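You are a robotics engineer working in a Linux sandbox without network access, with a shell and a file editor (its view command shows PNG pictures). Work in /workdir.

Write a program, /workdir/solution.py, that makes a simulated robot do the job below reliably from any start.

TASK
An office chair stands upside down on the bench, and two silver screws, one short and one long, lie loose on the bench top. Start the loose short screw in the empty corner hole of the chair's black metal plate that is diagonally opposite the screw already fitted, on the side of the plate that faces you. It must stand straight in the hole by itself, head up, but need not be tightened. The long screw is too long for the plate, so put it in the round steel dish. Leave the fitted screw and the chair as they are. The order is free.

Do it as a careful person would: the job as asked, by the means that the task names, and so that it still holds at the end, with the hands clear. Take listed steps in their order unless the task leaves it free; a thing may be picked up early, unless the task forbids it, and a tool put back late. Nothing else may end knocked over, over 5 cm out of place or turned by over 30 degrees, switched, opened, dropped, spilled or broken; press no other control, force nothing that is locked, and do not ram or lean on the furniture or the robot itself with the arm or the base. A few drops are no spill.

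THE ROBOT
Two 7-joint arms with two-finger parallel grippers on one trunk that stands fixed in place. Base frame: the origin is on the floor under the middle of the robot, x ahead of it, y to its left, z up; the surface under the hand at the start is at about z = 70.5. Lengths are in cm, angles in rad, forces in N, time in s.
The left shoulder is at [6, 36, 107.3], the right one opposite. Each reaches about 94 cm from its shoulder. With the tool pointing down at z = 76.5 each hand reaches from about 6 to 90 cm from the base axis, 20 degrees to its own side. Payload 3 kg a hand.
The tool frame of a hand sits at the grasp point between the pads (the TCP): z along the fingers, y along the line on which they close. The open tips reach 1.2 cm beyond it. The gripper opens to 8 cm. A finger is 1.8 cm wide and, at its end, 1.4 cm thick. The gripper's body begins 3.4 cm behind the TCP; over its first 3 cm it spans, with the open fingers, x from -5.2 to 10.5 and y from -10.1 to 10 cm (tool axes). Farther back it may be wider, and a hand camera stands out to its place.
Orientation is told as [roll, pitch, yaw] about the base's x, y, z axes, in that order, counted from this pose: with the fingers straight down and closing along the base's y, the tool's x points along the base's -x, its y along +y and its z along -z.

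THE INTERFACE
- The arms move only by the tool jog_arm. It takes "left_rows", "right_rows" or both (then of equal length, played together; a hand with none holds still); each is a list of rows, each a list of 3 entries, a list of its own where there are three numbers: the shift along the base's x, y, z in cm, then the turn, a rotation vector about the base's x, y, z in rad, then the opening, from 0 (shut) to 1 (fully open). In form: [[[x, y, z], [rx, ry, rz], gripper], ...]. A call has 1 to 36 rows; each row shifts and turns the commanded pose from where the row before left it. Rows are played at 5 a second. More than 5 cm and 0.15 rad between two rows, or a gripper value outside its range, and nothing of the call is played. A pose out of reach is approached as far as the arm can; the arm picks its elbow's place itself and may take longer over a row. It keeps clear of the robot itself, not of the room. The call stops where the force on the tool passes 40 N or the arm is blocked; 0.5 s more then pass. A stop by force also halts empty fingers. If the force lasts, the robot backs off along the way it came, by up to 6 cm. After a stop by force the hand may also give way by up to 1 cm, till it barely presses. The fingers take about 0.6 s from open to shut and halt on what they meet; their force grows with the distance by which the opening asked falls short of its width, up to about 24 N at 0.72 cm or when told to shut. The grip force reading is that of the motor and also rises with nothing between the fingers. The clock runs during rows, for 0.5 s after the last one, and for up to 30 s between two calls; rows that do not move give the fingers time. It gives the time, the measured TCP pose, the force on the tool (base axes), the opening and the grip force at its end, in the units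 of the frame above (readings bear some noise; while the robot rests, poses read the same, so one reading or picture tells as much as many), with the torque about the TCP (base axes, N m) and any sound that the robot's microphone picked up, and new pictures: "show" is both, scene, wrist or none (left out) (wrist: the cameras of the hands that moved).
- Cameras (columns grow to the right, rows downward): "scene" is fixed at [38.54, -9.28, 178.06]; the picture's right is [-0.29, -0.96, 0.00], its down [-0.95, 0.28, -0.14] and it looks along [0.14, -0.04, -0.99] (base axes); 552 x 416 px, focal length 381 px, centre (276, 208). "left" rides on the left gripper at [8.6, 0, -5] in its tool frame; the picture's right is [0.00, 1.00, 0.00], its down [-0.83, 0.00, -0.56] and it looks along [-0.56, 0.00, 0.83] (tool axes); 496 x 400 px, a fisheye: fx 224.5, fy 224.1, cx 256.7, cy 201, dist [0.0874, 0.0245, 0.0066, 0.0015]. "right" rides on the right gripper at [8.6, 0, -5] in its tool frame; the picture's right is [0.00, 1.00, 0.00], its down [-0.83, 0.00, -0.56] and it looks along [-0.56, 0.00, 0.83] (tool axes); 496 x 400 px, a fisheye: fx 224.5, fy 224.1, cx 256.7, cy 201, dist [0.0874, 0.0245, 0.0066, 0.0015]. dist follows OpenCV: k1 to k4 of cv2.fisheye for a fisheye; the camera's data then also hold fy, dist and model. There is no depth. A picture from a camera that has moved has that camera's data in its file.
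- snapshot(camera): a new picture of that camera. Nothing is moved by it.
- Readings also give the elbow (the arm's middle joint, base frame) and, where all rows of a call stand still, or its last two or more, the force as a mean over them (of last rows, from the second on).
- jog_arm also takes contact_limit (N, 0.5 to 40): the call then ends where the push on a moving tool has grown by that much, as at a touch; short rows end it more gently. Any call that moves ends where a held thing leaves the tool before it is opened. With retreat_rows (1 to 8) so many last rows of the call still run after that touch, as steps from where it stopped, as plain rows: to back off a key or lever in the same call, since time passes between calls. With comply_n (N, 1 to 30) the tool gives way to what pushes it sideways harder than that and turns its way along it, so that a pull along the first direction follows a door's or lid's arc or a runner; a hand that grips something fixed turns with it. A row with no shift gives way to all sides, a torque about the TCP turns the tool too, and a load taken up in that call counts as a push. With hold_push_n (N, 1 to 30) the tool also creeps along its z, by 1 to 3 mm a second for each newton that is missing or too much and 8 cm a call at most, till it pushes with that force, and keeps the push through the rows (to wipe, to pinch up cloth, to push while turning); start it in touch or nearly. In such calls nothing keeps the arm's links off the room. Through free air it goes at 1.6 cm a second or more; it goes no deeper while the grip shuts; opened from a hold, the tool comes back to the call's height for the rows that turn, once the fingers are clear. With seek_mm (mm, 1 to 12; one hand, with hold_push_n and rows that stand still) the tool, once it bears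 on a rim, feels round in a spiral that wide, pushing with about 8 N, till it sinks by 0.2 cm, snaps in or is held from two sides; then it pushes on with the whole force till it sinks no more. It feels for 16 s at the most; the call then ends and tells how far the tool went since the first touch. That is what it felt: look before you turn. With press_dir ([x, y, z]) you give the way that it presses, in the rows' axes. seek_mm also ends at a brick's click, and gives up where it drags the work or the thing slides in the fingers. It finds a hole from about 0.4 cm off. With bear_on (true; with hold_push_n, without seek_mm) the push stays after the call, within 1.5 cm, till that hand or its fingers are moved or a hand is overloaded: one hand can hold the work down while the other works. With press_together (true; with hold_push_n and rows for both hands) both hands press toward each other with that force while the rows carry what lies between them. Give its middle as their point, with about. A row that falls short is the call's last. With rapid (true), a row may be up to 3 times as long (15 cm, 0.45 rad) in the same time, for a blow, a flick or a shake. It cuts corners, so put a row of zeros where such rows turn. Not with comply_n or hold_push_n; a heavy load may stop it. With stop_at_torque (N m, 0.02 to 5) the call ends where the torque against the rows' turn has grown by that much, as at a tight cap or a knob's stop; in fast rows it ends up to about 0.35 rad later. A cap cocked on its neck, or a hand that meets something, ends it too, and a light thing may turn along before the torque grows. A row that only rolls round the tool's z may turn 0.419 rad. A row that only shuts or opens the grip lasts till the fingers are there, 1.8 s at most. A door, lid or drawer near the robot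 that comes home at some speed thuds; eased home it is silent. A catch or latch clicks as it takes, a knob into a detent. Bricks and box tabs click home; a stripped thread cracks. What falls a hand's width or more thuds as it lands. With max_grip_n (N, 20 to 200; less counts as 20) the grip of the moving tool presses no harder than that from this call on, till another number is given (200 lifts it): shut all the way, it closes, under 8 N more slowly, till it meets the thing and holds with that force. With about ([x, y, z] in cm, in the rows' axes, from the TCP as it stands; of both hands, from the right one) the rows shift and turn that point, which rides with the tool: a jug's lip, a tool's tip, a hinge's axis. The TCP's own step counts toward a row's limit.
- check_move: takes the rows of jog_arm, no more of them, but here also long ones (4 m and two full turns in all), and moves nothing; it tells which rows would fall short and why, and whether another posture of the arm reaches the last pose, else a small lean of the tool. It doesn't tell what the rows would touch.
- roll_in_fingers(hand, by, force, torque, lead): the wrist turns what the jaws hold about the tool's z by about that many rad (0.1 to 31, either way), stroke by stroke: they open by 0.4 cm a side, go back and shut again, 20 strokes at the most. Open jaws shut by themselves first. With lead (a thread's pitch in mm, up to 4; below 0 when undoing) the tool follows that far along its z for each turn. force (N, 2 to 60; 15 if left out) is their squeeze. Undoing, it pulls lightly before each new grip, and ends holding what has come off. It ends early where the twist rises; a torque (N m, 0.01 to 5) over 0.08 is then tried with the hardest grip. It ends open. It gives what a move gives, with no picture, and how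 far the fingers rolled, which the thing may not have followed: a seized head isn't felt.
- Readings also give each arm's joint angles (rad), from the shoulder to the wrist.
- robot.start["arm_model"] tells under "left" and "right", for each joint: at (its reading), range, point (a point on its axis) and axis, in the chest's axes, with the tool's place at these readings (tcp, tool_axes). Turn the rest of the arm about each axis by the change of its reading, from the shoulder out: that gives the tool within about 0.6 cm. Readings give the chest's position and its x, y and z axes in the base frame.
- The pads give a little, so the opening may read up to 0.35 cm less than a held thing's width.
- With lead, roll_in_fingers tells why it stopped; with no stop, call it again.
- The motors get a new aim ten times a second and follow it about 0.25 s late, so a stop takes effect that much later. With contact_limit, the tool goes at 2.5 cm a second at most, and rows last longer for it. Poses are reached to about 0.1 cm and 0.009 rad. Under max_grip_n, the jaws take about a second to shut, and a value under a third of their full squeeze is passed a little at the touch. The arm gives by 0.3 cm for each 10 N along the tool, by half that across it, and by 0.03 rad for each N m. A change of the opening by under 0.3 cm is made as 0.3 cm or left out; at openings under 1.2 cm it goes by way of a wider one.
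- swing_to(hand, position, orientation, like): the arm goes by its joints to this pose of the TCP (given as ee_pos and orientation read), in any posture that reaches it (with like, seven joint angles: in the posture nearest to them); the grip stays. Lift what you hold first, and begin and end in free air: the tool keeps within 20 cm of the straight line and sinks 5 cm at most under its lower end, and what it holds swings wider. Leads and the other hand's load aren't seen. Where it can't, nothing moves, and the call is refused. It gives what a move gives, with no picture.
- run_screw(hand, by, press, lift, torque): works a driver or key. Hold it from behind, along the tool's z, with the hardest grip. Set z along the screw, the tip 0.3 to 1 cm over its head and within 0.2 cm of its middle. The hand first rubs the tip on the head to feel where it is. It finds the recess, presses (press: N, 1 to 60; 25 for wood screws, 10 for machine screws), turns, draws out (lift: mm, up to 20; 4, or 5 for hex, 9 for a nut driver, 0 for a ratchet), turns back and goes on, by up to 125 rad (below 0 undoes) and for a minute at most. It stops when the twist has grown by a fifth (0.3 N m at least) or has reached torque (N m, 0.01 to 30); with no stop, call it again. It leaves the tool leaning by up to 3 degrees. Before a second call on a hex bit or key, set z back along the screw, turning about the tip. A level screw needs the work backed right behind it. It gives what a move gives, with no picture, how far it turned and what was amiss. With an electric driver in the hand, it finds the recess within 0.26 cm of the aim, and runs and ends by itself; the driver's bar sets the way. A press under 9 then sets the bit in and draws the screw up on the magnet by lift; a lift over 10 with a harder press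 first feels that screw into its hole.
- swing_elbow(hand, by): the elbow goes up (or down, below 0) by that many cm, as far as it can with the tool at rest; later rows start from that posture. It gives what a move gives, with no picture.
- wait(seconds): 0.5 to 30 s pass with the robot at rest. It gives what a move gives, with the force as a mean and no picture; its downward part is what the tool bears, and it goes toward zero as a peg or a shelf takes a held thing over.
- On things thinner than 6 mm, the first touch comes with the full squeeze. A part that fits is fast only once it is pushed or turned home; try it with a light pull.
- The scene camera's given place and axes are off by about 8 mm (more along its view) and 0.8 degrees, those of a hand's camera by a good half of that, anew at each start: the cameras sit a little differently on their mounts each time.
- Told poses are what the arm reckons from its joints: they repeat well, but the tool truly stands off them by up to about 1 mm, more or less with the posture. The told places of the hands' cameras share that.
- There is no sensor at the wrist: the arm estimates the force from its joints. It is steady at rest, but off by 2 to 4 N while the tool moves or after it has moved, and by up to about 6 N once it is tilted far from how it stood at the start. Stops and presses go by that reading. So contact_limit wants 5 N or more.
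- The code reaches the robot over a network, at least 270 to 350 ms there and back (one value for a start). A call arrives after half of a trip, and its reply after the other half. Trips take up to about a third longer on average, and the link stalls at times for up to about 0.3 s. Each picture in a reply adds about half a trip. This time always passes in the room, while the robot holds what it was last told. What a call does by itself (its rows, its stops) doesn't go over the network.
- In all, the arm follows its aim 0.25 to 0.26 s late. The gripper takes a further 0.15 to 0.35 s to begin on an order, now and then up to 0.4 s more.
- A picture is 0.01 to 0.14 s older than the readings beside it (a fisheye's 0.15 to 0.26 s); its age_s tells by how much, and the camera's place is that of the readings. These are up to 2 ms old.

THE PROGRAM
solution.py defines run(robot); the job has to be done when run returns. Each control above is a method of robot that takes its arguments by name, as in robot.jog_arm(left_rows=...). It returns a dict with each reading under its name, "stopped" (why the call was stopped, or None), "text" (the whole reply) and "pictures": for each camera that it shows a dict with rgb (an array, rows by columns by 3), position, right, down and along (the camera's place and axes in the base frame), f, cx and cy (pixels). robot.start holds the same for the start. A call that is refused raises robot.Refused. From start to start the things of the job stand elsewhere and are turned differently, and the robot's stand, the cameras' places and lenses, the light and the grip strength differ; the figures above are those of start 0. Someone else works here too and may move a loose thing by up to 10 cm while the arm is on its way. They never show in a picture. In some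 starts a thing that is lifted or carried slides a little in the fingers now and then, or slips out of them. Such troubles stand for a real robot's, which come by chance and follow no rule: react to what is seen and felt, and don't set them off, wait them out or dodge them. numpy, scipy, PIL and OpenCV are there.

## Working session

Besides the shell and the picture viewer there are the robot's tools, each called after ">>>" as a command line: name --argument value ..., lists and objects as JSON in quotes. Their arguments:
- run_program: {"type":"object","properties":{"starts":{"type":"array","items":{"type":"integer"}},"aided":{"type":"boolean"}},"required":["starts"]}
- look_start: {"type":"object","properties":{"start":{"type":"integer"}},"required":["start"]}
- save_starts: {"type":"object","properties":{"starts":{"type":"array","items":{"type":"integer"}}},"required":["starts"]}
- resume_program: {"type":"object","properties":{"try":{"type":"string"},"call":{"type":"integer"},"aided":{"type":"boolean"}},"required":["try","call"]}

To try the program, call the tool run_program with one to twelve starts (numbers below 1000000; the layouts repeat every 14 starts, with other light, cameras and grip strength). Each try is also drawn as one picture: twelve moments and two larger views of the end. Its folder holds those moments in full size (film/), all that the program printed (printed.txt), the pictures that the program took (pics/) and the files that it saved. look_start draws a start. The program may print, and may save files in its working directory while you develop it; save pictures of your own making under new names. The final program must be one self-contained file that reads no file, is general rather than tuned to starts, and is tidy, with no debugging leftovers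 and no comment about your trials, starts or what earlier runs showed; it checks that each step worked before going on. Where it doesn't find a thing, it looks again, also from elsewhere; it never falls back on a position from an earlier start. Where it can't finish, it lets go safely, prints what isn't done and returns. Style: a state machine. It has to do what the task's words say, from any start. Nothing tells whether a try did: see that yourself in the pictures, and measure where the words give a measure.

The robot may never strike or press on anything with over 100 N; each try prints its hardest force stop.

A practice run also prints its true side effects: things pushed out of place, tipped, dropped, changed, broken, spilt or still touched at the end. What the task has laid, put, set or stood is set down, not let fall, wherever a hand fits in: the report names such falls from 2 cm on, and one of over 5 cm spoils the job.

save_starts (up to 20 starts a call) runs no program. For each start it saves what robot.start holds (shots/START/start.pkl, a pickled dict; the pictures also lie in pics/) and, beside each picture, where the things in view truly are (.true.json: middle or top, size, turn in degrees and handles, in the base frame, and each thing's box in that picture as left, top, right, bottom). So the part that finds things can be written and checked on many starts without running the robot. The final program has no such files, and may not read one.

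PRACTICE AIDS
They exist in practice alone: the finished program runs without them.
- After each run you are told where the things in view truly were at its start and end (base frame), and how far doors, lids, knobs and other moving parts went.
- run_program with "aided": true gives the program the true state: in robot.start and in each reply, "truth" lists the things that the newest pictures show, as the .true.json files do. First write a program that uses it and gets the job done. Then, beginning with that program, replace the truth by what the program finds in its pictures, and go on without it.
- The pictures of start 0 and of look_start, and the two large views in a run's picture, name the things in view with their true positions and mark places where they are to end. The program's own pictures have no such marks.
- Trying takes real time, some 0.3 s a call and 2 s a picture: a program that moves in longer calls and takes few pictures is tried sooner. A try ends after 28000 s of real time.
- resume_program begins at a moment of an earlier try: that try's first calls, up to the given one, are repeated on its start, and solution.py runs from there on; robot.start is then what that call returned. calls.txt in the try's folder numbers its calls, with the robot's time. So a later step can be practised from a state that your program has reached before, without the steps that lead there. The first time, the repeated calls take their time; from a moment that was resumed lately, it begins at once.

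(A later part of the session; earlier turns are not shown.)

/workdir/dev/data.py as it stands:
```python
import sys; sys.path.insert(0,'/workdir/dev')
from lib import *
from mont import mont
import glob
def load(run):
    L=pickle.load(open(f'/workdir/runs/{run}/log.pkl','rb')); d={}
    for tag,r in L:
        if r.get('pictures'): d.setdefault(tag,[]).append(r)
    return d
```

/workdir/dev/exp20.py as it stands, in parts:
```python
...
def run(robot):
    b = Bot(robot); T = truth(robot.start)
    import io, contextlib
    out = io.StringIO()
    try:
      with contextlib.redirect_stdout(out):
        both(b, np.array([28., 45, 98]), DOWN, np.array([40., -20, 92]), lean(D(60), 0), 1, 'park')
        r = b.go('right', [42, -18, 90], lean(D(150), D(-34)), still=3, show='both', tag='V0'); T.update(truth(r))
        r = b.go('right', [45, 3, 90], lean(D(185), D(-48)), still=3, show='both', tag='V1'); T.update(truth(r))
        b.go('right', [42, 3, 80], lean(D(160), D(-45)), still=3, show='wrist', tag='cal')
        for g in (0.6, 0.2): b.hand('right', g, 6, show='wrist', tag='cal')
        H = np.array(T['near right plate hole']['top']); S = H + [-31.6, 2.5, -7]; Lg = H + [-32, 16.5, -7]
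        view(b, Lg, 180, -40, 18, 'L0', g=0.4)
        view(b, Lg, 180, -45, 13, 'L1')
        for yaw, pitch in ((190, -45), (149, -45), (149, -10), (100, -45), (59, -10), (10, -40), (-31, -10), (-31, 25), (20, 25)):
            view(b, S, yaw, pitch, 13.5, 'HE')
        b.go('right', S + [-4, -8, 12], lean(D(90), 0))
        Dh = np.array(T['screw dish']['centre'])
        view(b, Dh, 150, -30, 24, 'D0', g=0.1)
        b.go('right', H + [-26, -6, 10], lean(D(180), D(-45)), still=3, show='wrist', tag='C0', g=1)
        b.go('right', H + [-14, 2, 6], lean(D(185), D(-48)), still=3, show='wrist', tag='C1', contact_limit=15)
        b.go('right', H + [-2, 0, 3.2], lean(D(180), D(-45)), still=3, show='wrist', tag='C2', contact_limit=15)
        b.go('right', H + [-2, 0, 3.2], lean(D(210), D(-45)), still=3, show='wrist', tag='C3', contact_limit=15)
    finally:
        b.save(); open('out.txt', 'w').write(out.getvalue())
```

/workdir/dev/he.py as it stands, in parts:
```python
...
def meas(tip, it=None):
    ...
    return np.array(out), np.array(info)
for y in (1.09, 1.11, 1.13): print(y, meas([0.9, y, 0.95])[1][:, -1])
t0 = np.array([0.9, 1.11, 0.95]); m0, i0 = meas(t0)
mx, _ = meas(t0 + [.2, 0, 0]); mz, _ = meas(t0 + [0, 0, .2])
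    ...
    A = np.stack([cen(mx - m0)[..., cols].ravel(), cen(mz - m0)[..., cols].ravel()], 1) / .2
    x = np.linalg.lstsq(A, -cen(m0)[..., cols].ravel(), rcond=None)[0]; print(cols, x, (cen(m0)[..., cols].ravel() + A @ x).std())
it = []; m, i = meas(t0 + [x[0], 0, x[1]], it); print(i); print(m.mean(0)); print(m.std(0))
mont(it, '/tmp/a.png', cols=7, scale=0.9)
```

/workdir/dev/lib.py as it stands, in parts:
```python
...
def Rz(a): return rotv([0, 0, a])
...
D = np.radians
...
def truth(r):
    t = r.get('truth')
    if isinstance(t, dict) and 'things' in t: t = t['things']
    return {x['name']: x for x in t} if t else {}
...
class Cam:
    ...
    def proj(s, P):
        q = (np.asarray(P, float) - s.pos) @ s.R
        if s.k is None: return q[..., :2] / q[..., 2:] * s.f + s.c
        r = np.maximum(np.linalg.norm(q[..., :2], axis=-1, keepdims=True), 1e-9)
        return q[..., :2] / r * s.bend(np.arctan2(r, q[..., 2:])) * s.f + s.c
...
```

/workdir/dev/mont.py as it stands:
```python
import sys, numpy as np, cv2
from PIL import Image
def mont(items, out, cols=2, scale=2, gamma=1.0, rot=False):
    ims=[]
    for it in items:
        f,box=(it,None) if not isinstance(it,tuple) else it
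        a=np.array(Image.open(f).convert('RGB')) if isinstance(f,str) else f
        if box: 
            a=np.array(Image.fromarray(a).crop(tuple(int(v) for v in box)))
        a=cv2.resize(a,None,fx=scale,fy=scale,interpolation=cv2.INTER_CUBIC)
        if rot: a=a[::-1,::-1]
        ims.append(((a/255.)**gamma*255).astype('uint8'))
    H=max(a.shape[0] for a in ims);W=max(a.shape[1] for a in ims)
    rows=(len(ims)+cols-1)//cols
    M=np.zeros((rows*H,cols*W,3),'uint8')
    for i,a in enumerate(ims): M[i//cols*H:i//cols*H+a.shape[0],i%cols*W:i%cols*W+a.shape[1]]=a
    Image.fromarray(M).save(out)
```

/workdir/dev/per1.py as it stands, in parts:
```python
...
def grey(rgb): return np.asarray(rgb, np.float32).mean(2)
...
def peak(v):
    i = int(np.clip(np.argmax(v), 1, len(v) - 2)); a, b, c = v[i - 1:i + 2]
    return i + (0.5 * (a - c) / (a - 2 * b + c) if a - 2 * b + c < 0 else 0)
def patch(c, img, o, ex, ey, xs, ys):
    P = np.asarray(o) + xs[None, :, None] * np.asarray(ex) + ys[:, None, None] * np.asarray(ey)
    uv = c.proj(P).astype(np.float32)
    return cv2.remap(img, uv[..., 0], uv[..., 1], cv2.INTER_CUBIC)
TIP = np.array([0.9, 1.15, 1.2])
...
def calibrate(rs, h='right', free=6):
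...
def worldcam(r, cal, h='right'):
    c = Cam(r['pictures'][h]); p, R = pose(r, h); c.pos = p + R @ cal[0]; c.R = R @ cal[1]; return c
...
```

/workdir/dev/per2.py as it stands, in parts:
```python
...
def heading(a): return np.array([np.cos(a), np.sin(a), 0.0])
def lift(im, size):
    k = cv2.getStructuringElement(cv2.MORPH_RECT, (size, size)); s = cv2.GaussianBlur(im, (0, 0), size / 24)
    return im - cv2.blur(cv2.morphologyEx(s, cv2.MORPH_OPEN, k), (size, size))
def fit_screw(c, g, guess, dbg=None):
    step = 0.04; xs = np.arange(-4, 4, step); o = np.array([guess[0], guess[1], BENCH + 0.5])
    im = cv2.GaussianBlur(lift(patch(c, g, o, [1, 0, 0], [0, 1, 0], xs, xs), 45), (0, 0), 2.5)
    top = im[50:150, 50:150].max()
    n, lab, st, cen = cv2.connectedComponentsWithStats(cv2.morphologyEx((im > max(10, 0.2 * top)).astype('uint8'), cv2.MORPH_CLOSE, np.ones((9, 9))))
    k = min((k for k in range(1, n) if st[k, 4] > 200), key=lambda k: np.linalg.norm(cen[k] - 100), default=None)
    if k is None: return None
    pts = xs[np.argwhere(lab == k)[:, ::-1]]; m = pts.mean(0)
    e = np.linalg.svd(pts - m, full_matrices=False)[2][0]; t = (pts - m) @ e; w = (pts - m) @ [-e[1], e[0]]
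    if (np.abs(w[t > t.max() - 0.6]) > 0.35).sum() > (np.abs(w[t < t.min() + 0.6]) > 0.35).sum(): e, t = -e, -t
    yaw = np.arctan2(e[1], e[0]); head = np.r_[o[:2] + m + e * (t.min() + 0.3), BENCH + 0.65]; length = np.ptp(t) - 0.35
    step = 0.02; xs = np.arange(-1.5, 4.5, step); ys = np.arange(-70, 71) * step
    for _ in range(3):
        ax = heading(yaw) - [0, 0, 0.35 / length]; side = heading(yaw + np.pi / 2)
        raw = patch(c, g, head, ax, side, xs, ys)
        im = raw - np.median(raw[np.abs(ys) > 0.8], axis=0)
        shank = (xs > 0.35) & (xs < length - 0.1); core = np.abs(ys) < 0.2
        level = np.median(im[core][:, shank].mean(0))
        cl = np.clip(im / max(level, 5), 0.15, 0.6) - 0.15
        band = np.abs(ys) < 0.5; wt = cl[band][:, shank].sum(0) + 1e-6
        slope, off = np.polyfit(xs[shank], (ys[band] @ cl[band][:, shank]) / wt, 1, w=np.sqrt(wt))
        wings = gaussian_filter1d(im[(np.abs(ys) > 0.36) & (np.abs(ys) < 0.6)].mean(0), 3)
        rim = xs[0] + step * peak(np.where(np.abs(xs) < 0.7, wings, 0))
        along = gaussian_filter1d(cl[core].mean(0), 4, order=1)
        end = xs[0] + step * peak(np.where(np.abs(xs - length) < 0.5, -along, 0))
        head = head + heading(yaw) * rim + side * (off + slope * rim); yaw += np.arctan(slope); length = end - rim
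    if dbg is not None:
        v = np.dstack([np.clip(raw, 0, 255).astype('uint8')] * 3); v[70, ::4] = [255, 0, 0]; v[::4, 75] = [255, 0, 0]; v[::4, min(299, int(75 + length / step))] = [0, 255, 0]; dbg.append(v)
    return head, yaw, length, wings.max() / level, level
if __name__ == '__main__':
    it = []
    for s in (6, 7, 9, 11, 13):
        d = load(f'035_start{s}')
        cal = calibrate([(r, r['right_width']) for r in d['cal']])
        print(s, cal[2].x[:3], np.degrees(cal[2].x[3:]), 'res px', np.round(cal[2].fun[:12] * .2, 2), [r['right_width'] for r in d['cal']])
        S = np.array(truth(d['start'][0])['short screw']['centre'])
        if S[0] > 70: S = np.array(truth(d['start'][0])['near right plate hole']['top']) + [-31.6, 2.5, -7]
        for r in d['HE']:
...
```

View /tmp/a.png

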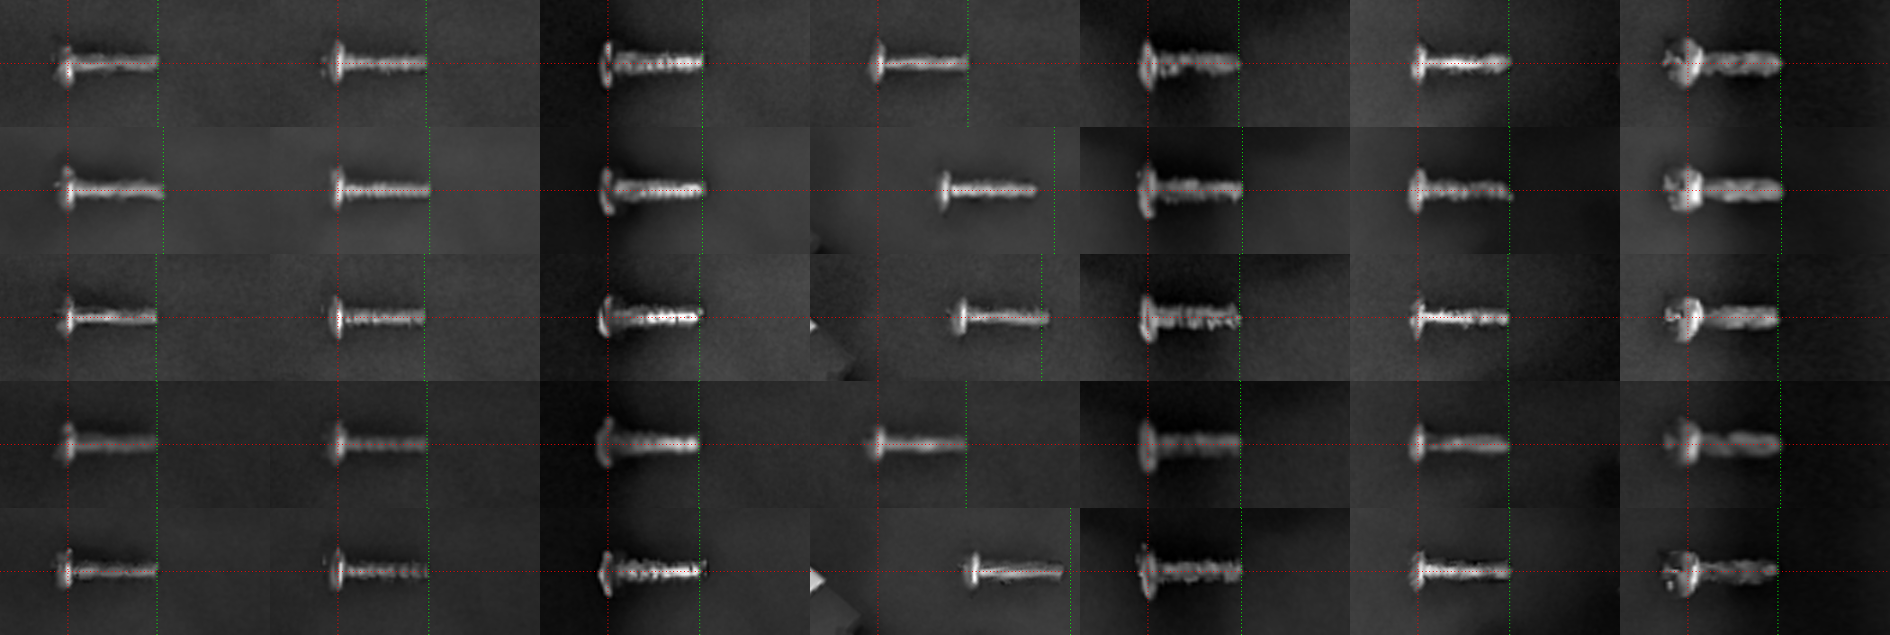

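```bash
cd /workdir; cat > /tmp/m1.py <<'E'
import sys; sys.path.insert(0,'/workdir/dev')
from per2 import *
per1.TIP[:]=[0.85,1.19,1.05]
it=[]
for s in (7,9,13):
    d=load(f'035_start{s}'); cal = calibrate([(r, r['right_width']) for r in d['cal']]); print(np.round(cal[2].fun[:12] * .2, 2))
    S = np.array(truth(d['start'][0])['near right plate hole']['top']) + [-31.6, 2.5, -7]
    r=d['HE'][3]; c=worldcam(r,cal); g=grey(c.rgb); xs=np.arange(-4,4,.04)
    raw=patch(c, g, S, [1, 0, 0], [0, 1, 0], xs, xs); im = cv2.GaussianBlur(lift(raw, 45), (0, 0), 2.5)
    it+=[np.dstack([np.clip(x,0,255).astype('uint8')]*3) for x in (raw,im*4)]
    print(fit_screw(c,g,S))
mont(it,'/tmp/a.png',cols=6,scale=1.3)
E
python /tmp/m1.py
```

```text
[ 0.02  0.05 -0.05 -0.03  0.06 -0.1  -0.01  0.01 -0.11  0.03  0.1   0.03]
(array([53.111, -6.019, 71.15 ]), np.float64(-0.5089902789268252), np.float64(2.256647229194641), np.float32(0.101612784), np.float32(66.877785))
[ 0.02 -0.15 -0.06  0.15 -0.06  0.1  -0.   -0.01  0.    0.35  0.08 -0.44]
(array([48.087,  4.017, 71.15 ]), np.float64(-0.4991443182650718), np.float64(2.183054208755493), np.float32(0.20579381), np.float32(58.357395))
[-0.09  0.06 -0.1   0.08  0.01  0.01 -0.01 -0.05  0.05 -0.05  0.11 -0.04]
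(array([48.216,  8.978, 71.15 ]), np.float64(-0.5428706584370684), np.float64(2.150320291519165), np.float32(0.096464366), np.float32(53.856003))
```

View /tmp/a.png

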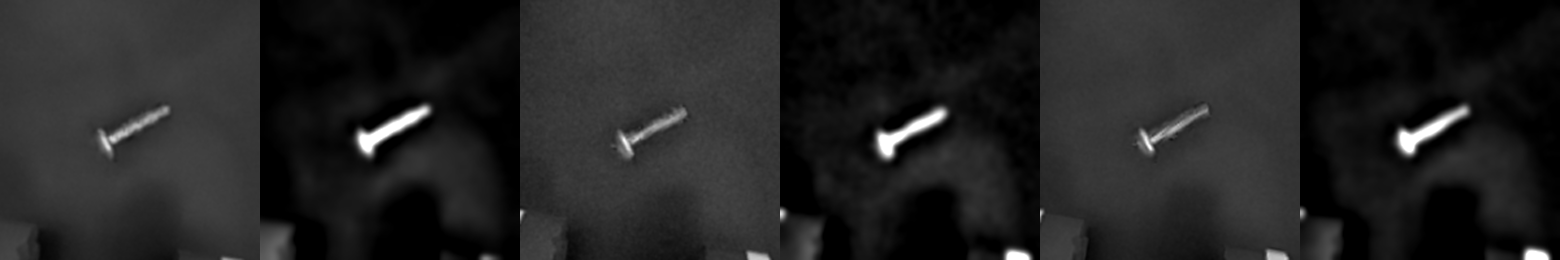

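```bash
cd /workdir; python - <<'E'
s=open('dev/per2.py').read()
s=s.replace("""wings = gaussian_filter1d(im[(np.abs(ys) > 0.36) & (np.abs(ys) < 0.6)].mean(0), 3)
        rim = xs[0] + step * peak(np.where(np.abs(xs) < 0.7, wings, 0))""","""wings = gaussian_filter1d(im[(np.abs(ys) > 0.25) & (np.abs(ys) < 0.55)].mean(0), 4)
        rim = xs[0] + step * peak(np.where(np.abs(xs) < 0.5, wings, wings.min()))""")
open('dev/per2.py','w').write(s)
s=open('dev/he.py').read()
s=s.replace("for y in (1.09, 1.11, 1.13): print(y, meas([0.9, y, 0.95])[1][:, -1])\n","").replace("[0.9, 1.11, 0.95]","[0.85, 1.19, 1.05]").replace("it = []; m, i = meas(t0 + [x[0], 0, x[1]], it)","it = []; m, i = meas(t0, it)")
s=s.replace("print(cols, x,","print(cols, np.linalg.svd(A)[1], np.linalg.svd(A)[2][0], x,")
open('dev/he.py','w').write(s)
E
cd dev; python he.py
```

```text
[0] [4.908 0.128] [-0.783 -0.622] [-1.848  2.389] 0.08828784470584113
[1] [4.981 0.09 ] [-0.788 -0.615] [ 0.216 -0.234] 0.0700064454368412
[2] [3.362 0.1  ] [-0.79  -0.613] [-0.118  0.072] 0.02952987931052712
[0, 1, 2] [7.759 0.19 ] [-0.786 -0.618] [-0.934  1.217] 0.07588141564747859
[[-0.057 -0.112 -0.055 -0.075 -0.01   0.073  0.09 ]
 [-0.64  -0.342  1.041  0.052  0.053  0.045  0.113]
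 [-0.155  0.243  0.181  0.564  0.006 -0.229  0.437]
 [-0.171  0.031 -0.58   0.181 -0.071  0.096  0.094]
 [ 0.098  0.146  0.017  0.437  0.009  0.187  0.108]]
[[ -0.893   1.343   0.091 -29.192]
 [ -0.85    1.363   0.059 -30.362]
 [ -1.162   1.197   0.047 -28.414]
 [ -0.857   1.339  -0.011 -29.75 ]
 [ -0.99    1.337   0.018 -29.241]
 [ -0.993   1.265  -0.009 -30.125]
 [ -0.813   1.411   0.013 -29.652]]
[[0.083 0.105 0.032 1.152]
 [0.071 0.084 0.036 0.781]
 [0.06  0.08  0.029 0.627]
 [0.055 0.077 0.026 0.841]
 [0.049 0.049 0.031 0.79 ]
 [0.043 0.037 0.035 1.15 ]
 [0.061 0.071 0.035 1.212]]
```

```bash
cd /workdir; sed -i 's/^TIP = .*/TIP = np.array([0.87, 1.19, 0.99])/' dev/per1.py; cat > dev/ds.py <<'E'
from per2 import *
def allsets():
    for s in range(6):
        d = load(f'033_start{s}'); yield s, d, calibrate([(r, r['right_width']) for r in (d['S1'][0], d['T1'][0])]), hole(d)
    for s in (6, 7, 9, 11, 13):
        d = load(f'035_start{s}'); yield s, d, calibrate([(r, r['right_width']) for r in d['cal']]), hole(d)
def hole(d):
    h = np.array(truth(d['start'][0])['near right plate hole']['top'])
    return np.array([round((h[0] - 0.45) / 5) * 5 + 0.45, round((h[1] - 1.07) / 5) * 5 + 1.07, 78.5])
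E
cat > /tmp/m1.py <<'E'
import sys; sys.path.insert(0,'/workdir/dev')
from ds import *
it=[];big=[]
for s,d,cal,H in allsets():
    for t in (('T0','T1','T2') if s<6 else ('C1','C2','C3')):
        c=worldcam(d[t][0],cal); xs=np.arange(-60,61)*.02
        im=patch(c,c.rgb,H,[0,-1,0],[-1,0,0],xs,xs); im=(255*(im/255.)**.7).astype('uint8'); im[60,::4]=[255,0,0]; im[::4,60]=[255,0,0]; it.append(im)
    if s in (9,11):
        for t in ('V1','C1'):
            c=worldcam(d[t][0],cal)
            im=patch(c,c.rgb,H,[0,-1,0],[-1,0,0],np.arange(-38,14,.12),np.arange(-22,22,.12)); im=(255*(im/255.)**.6).astype('uint8'); big.append(im)
mont(it,'/tmp/a.png',cols=9,scale=1.3); mont(big,'/tmp/b.png',cols=4,scale=1)
E
python /tmp/m1.py
```

```text
(no output)
```

View /tmp/a.png

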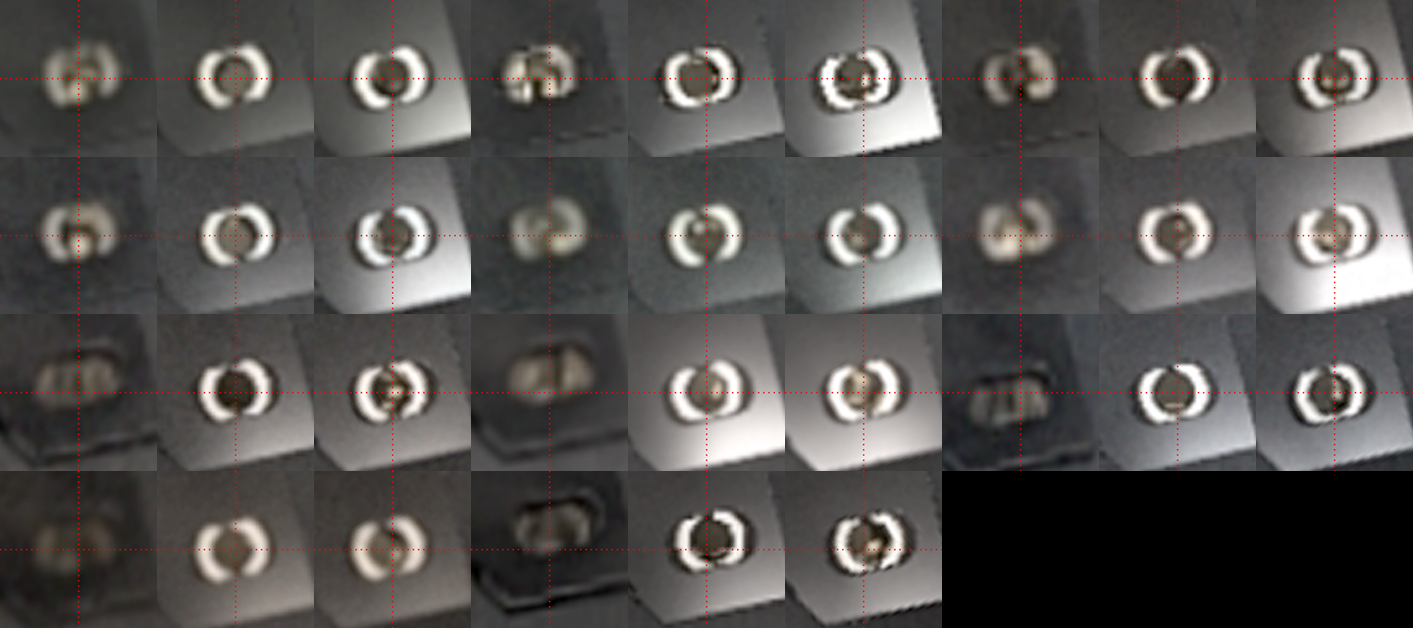

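View /tmp/b.png

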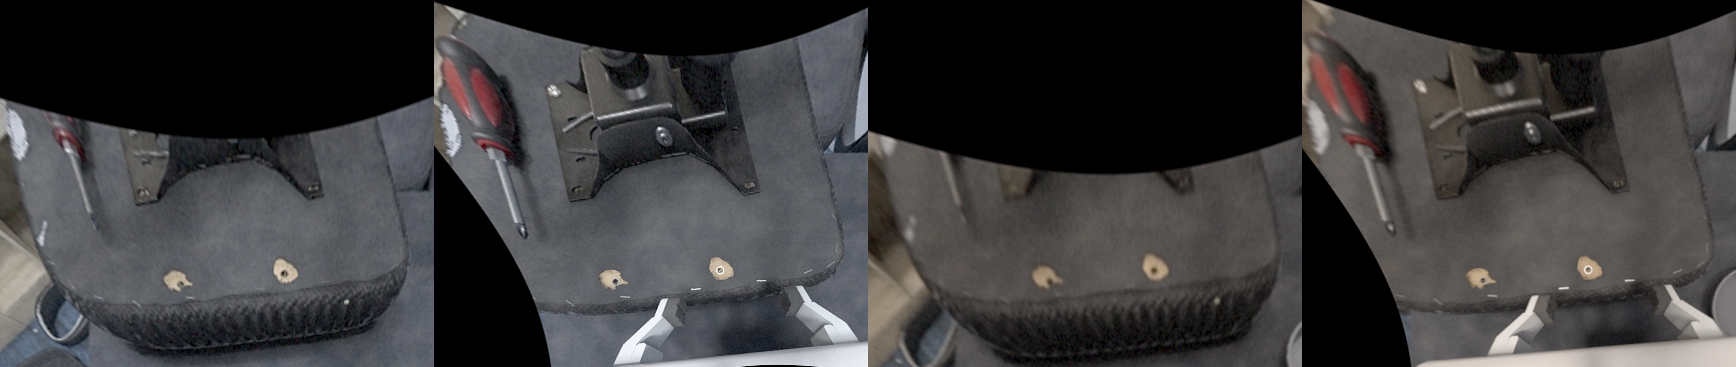

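```bash
cd /workdir; cat > /tmp/m1.py <<'E'
import sys; sys.path.insert(0,'/workdir/dev')
from data import *
it=[]
for run in ('029_start0','028_start2','026_start2'):
    try: L=pickle.load(open(f'/workdir/runs/{run}/log.pkl','rb'))
    except Exception as e: print(run,e); continue
    P=[(t,r) for t,r in L if r.get('pictures') and 'right' in r['pictures']]
    print(run,[(t,int(np.degrees(r['right_orientation'][1]))) for t,r in P][:24])
    if run.startswith('029'): sel=[3,4,5,-8,-5,-1]
    else: sel=[1,2,-1]
    for i in sel: it.append((P[i][1]['pictures']['right']['rgb'],(170,190,330,340)))
mont(it,'/tmp/a.png',cols=6,scale=2,gamma=0.7)
E
python /tmp/m1.py; grep -o '^[A-Za-z0-9]* \|q \[.*\]' runs/035_start9/out.txt | paste - - | head -24
```

```text
029_start0 [('start', 0), ('R', 44), ('', 45), ('', 45), ('lift', 45), ('R', -35), ('vernier', -41), ('vernier', -36), ('vernier', -30), ('vernier', -25), ('vernier', -25), ('vernier', -31), ('vernier', -34), ('vernier', -40), ('vernier', -43), ('vernier', -44), ('hover', -30), ('hover', -30), ('hover', -30)]
028_start2 [('', 0), ('', 0), ('', 0), ('', 0), ('', 0), ('', 0), ('', 0), ('', 0), ('', 0), ('', 0), ('', 0), ('', 0)]
026_start2 [('', 0), ('turn', -12), ('turn', -12), ('', -12), ('turn', -12), ('turn', -10), ('turn', -9), ('', -9), ('turn', -10), ('turn', -8), ('turn', -8), ('', -8), ('turn', -8), ('turn', -6), ('turn', -6), ('', -6), ('turn', -6), ('turn', -4), ('turn', -4), ('', -3)]
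V0 	q [0.319, -0.124, 0.218, 2.759, -1.234, 0.515, -0.974]
V1 	q [0.478, 0.234, 0.375, 2.358, -1.785, 0.618, -0.808]
cal 	q [0.592, 0.518, 0.4, 2.234, -1.51, 0.932, -0.583]
cal 	cal 
L0 	q [0.646, 0.754, 0.424, 1.85, -1.546, 0.81, -0.948]
L1 	q [0.728, 0.873, 0.358, 1.787, -1.684, 0.855, -0.798]
HE 	q [0.586, 0.625, 0.248, 2.206, -2.178, 0.661, -0.496]
HE 	q [0.672, 0.757, 0.33, 1.962, -1.381, 1.026, -0.56]
HE 	q [0.215, 0.731, 0.553, 2.023, -0.986, 0.637, -1.107]
HE 	q [0.73, 1.044, 0.318, 1.36, -0.782, 1.503, -0.4]
HE 	q [0.363, 0.756, 0.415, 1.855, -0.485, 0.806, 0.044]
HE 	q [0.367, 1.124, 0.384, 1.201, -0.042, 1.494, 0.492]
HE 	q [0.463, 0.665, 0.234, 2.002, 0.044, 0.55, 1.161]
HE 	q [1.258, 0.688, -0.419, 2.091, -0.45, 0.405, 1.888]
HE 	q [1.244, 0.71, -0.574, 2.25, -0.846, -0.204, 1.375]
 	q [-0.117, 0.435, 0.738, 2.361, -0.597, 0.527, -0.466]
D0 	q [0.061, 0.129, 0.792, 2.571, -1.105, 0.696, -0.822]
C0 	q [-0.017, 0.377, 0.616, 2.276, -1.909, 0.586, -0.908]
C1 	q [0.099, 0.801, 0.555, 1.766, -1.974, 0.616, -1.121]
C2 	q [0.103, 1.112, 0.543, 1.302, -1.763, 0.595, -1.48]
C3 	q [-0.037, 1.204, 0.597, 1.271, -1.625, 0.183, -2.115]
```

View /tmp/a.png

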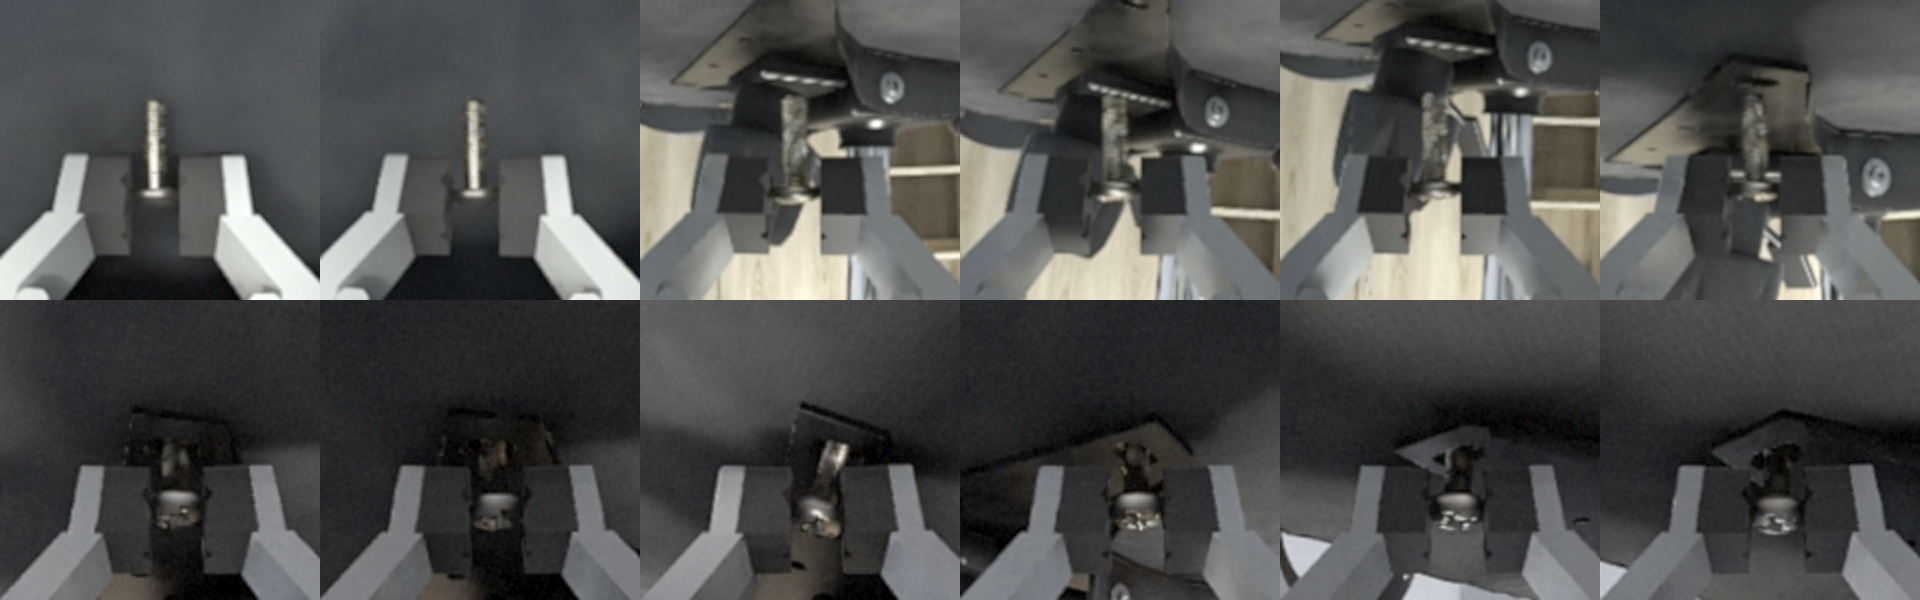

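```bash
cd /workdir; cat > dev/per3.py <<'E'
from ds import *
SEAT = 78.5
def plan(c, cal, z, centre, half, step):
    xs = np.arange(-half, half + step / 2, step)
    P = np.stack([*np.meshgrid(centre[0] + xs, centre[1] + xs), np.full((len(xs),) * 2, z)], -1)
    uv = c.proj(P).astype(np.float32)
    rgb = cv2.remap(np.float32(c.rgb), uv[..., 0], uv[..., 1], cv2.INTER_LINEAR)
    t = Cam.__new__(Cam); t.__dict__.update(c.__dict__); t.pos, t.R = cal[:2]
    row = t.proj([0, 4, 1.6])[1]
    ok = (uv[..., 1] > 2) & (uv[..., 1] < row) & (uv[..., 0] > 2) & (uv[..., 0] < c.rgb.shape[1] - 3) & (np.linalg.norm(uv - c.c, axis=-1) < 255)
    return rgb, ok, P
def blobs(mask, P):
    n, lab = cv2.connectedComponents(mask.astype('uint8'))
    from scipy.ndimage import find_objects
    for k, sl in enumerate(find_objects(lab), 1):
        yield P[sl][lab[sl] == k]
def patches(c, cal):
    step = 0.15
    rgb, ok, P = plan(c, cal, SEAT, c.pos, 42, step); rgb = cv2.GaussianBlur(rgb, (0, 0), 1)
    g = rgb.mean(2); warm = (rgb[..., 0] - rgb[..., 2]) / (3 * g + 30); warm -= np.median(warm[ok])
    m = ok & (warm > 0.05) & (lift(g, 41) > 0.3 * g)
    m = cv2.morphologyEx(m.astype('uint8'), cv2.MORPH_CLOSE, np.ones((7, 7)))
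    return [(b.mean(0), len(b) * step ** 2) for b in blobs(m, P) if 1.5 < len(b) * step ** 2 < 10]
def ring(c, guess, yaw, half=2.2):
    step = 0.03; xs = np.arange(-half, half, step); ex, ey = heading(yaw), heading(yaw + np.pi / 2)
    im = np.log(np.maximum(patch(c, grey(c.rgb), guess, ex, ey, xs, xs), 0) + 20); im -= cv2.GaussianBlur(im, (0, 0), 0.25 / step)
    X, Y = np.meshgrid(*[np.arange(-25, 26) * step] * 2); r = np.hypot(X, Y)
    t = cv2.GaussianBlur(np.float32((r > 0.36) & (np.hypot(X, np.maximum(np.abs(Y) - 0.18, 0)) < 0.43)), (0, 0), 1.5); t -= cv2.GaussianBlur(t, (0, 0), 0.25 / step)
    sc = cv2.matchTemplate(im, t, cv2.TM_CCOEFF_NORMED); j, i = np.unravel_index(np.argmax(sc), sc.shape)
    return guess + ex * (xs[25] + step * peak(sc[j])) + ey * (xs[25] + step * peak(sc[:, i])), sc.max(), np.sort(sc[np.hypot(*(np.indices(sc.shape) - np.array([j, i])[:, None, None])) > 12])[-1]
def dish(c, cal):
    step = 0.3
    rgb, ok, P = plan(c, cal, BENCH + 2.2, c.pos, 45, step); g = np.log(rgb.mean(2) + 10)
    X, Y = np.meshgrid(*[np.arange(-32, 33) * step] * 2); r = np.hypot(X, Y)
    def mean(v, k): return cv2.filter2D(np.float32(v * ok), -1, np.float32(k) / k.sum(), borderType=cv2.BORDER_CONSTANT)
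    out = []
    sect = np.floor((np.arctan2(Y, X) + np.pi) / (np.pi / 6)) % 12; steps = []; seen = []
    for s in range(12):
        a, b = (sect == s) & (r > 4) & (r < 6.8), (sect == s) & (r > 7.2) & (r < 9)
        na, nb = mean(1, a), mean(1, b); v = (na > 0.5) & (nb > 0.5)
        steps.append(np.where(v, mean(g, a) / np.maximum(na, 0.01) - mean(g, b) / np.maximum(nb, 0.01), np.nan)); seen.append(v)
    steps = np.array(steps); n = np.sum(seen, 0)
    st = np.nan_to_num(np.log(np.clip(steps, 0.02, 2)), nan=0).sum(0) / np.maximum(n, 1); sc = np.where(n >= 8, np.exp(st), 0)
    j, i = np.unravel_index(np.argmax(sc), sc.shape)
    return P[j, i], sc[j, i], n[j, i], sc[np.linalg.norm(P - P[j, i], axis=-1) > 6].max()
if __name__ == '__main__':
    for s, d, cal, H in allsets():
        Ry_ = Rz(D(12)); print('start', s)
        for t in ('V1', 'C0', 'C1'):
            if t in d: print('  ', t, [(np.round((p - H) @ Ry_, 2)[:2].tolist(), round(a, 1)) for p, a in patches(worldcam(d[t][0], cal), cal)])
        o = []
        for t in (('T0', 'T1', 'T2') if s < 6 else ('C2', 'C3')):
            h, sc, s2 = ring(worldcam(d[t][0], cal), H + [.4, -.3, 0], D(12)); o.append('%s %.3f %.3f sc %.2f/%.2f' % (t, *(h - H)[:2], sc, s2))
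        print('  ', ' | '.join(o)); o = []
        for t in ('V0', 'V1', 'D0', 'C0', 'cal', 'survey'):
            if t in d:
                r = d[t][0]; T = truth(r).get('screw dish') or truth(d['start'][0]).get('screw dish'); p, sc, n, s2 = dish(worldcam(r, cal), cal)
                o.append('%s e %.1f sc %.2f/%.2f n%d' % (t, np.linalg.norm((p - T['centre'])[:2]), sc, s2, n))
        print('   dish', ' | '.join(o))
E
cd dev; python per3.py
```

```text
start 0
   T0 0.085 -0.055 sc 0.71/0.41 | T1 0.038 0.028 sc 0.84/0.32 | T2 0.016 0.035 sc 0.77/0.38
   dish cal e 0.2 sc 0.65/0.15 n12 | survey e 0.0 sc 0.78/0.16 n8
start 1
   T0 0.080 0.141 sc 0.54/0.40 | T1 0.018 0.113 sc 0.72/0.31 | T2 0.012 0.132 sc 0.55/0.35
   dish cal e 0.3 sc 0.64/0.12 n12 | survey e 0.6 sc 0.54/0.12 n8
start 2
   T0 0.032 0.024 sc 0.68/0.39 | T1 0.020 0.023 sc 0.79/0.32 | T2 0.030 0.007 sc 0.61/0.37
   dish cal e 0.1 sc 0.85/0.14 n12 | survey e 0.4 sc 0.71/0.19 n11
start 3
   T0 0.066 -0.011 sc 0.65/0.38 | T1 0.005 -0.029 sc 0.80/0.31 | T2 0.008 -0.005 sc 0.61/0.39
   dish cal e 0.2 sc 0.75/0.15 n8 | survey e 0.0 sc 0.85/0.16 n8
start 4
   T0 0.119 0.033 sc 0.67/0.44 | T1 -0.000 0.017 sc 0.82/0.33 | T2 0.021 0.010 sc 0.73/0.39
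   dish cal e 0.1 sc 0.68/0.19 n12 | survey e 0.3 sc 0.78/0.18 n8
start 5
   T0 0.123 0.060 sc 0.67/0.35 | T1 0.041 0.042 sc 0.81/0.33 | T2 0.048 0.040 sc 0.49/0.36
   dish cal e 0.2 sc 0.65/0.13 n12 | survey e 0.2 sc 0.81/0.14 n8
start 6
   V1 [([-8.96, 5.65], 7.4), ([-7.28, 18.77], 6.5), ([11.99, 28.0], 1.7)]
   C0 [([-32.06, -24.22], 7.1), ([7.37, 0.43], 3.0), ([-9.1, 5.74], 7.3), ([-7.44, 18.86], 6.3)]
   C1 [([-9.21, 5.59], 6.6), ([-7.53, 18.67], 5.9), ([9.82, 18.18], 2.5)]
   C2 0.030 0.008 sc 0.76/0.37 | C3 0.017 0.021 sc 0.68/0.33
   dish V0 e 49.4 sc 0.23/0.17 n8 | V1 e 73.6 sc 0.44/0.17 n8 | D0 e 0.3 sc 0.96/0.14 n9 | C0 e 72.8 sc 0.29/0.22 n8 | cal e 39.8 sc 0.14/0.13 n8
start 7
   V1 [([-8.77, 5.45], 7.8), ([-7.06, 18.67], 6.7)]
   C0 [([-31.88, -22.87], 4.5), ([6.08, 0.62], 4.1), ([-8.99, 5.71], 7.4), ([-7.32, 18.87], 6.5), ([8.11, 18.98], 9.2)]
   C1 [([-9.2, 5.6], 6.8), ([13.36, 6.1], 9.2), ([-7.51, 18.64], 5.7), ([10.1, 18.33], 2.6)]
   C2 0.035 0.007 sc 0.60/0.37 | C3 0.048 0.006 sc 0.61/0.36
   dish V0 e 0.3 sc 0.85/0.12 n12 | V1 e 0.3 sc 0.61/0.34 n12 | D0 e 0.2 sc 0.90/0.18 n10 | C0 e 50.1 sc 0.21/0.19 n8 | cal e 0.5 sc 0.73/0.12 n9
start 9
   V1 [([-9.53, 5.98], 7.1), ([-7.9, 18.9], 6.0), ([12.04, 28.6], 3.6), ([14.3, 36.17], 4.7), ([-12.03, 43.54], 2.8), ([-8.22, 43.22], 8.3)]
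   C0 [([-32.03, -24.1], 7.5), ([7.35, 0.81], 3.3), ([-9.42, 5.85], 6.9), ([-7.78, 18.94], 6.3)]
   C1 [([-9.31, 5.66], 6.5), ([12.39, 5.82], 6.4), ([14.78, 8.02], 3.6), ([-7.75, 18.68], 5.7), ([9.46, 18.01], 2.1)]
   C2 0.005 0.060 sc 0.70/0.36 | C3 -0.004 0.068 sc 0.62/0.35
   dish V0 e 41.0 sc 0.27/0.15 n8 | V1 e 49.6 sc 0.17/0.17 n12 | D0 e 0.3 sc 0.95/0.15 n8 | C0 e 63.3 sc 0.29/0.22 n8 | cal e 2.7 sc 0.17/0.15 n8
start 11
   V1 [([-35.18, -21.0], 3.9), ([-9.17, 5.67], 8.1), ([-7.5, 18.75], 6.8), ([4.61, 20.19], 6.4), ([10.34, 37.93], 1.9), ([-11.6, 44.81], 9.7)]
   C0 [([-31.9, -24.74], 4.0), ([7.9, 0.5], 1.8), ([-9.26, 5.73], 7.6), ([-7.6, 18.8], 6.7), ([7.13, 18.83], 9.2)]
   C1 [([-9.23, 5.64], 6.8), ([-7.6, 18.72], 6.3), ([9.64, 18.17], 2.3)]
   C2 -0.008 0.052 sc 0.83/0.36 | C3 0.026 0.063 sc 0.84/0.33
   dish V0 e 0.1 sc 0.63/0.17 n10 | V1 e 0.4 sc 0.65/0.37 n12 | D0 e 0.2 sc 0.96/0.20 n8 | C0 e 0.1 sc 0.54/0.28 n12 | cal e 37.4 sc 0.12/0.11 n12
start 13
   V1 [([-34.52, -23.86], 9.5), ([-8.81, 5.64], 7.2), ([-7.16, 18.77], 6.2), ([13.36, 29.09], 3.6), ([-8.1, 38.94], 5.2)]
   C0 [([-32.11, -24.25], 7.2), ([7.3, 0.29], 3.3), ([-9.07, 5.59], 6.9), ([-7.43, 18.63], 6.1)]
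   C1 [([-9.08, 5.52], 6.7), ([-7.44, 18.56], 5.8), ([10.07, 18.1], 3.1)]
   C2 0.145 -0.065 sc 0.66/0.35 | C3 0.121 -0.086 sc 0.64/0.32
   dish V0 e 43.5 sc 0.18/0.17 n8 | V1 e 62.1 sc 0.16/0.16 n12 | D0 e 0.2 sc 1.01/0.13 n10 | C0 e 60.4 sc 0.25/0.21 n8 | cal e 39.7 sc 0.15/0.11 n8
```

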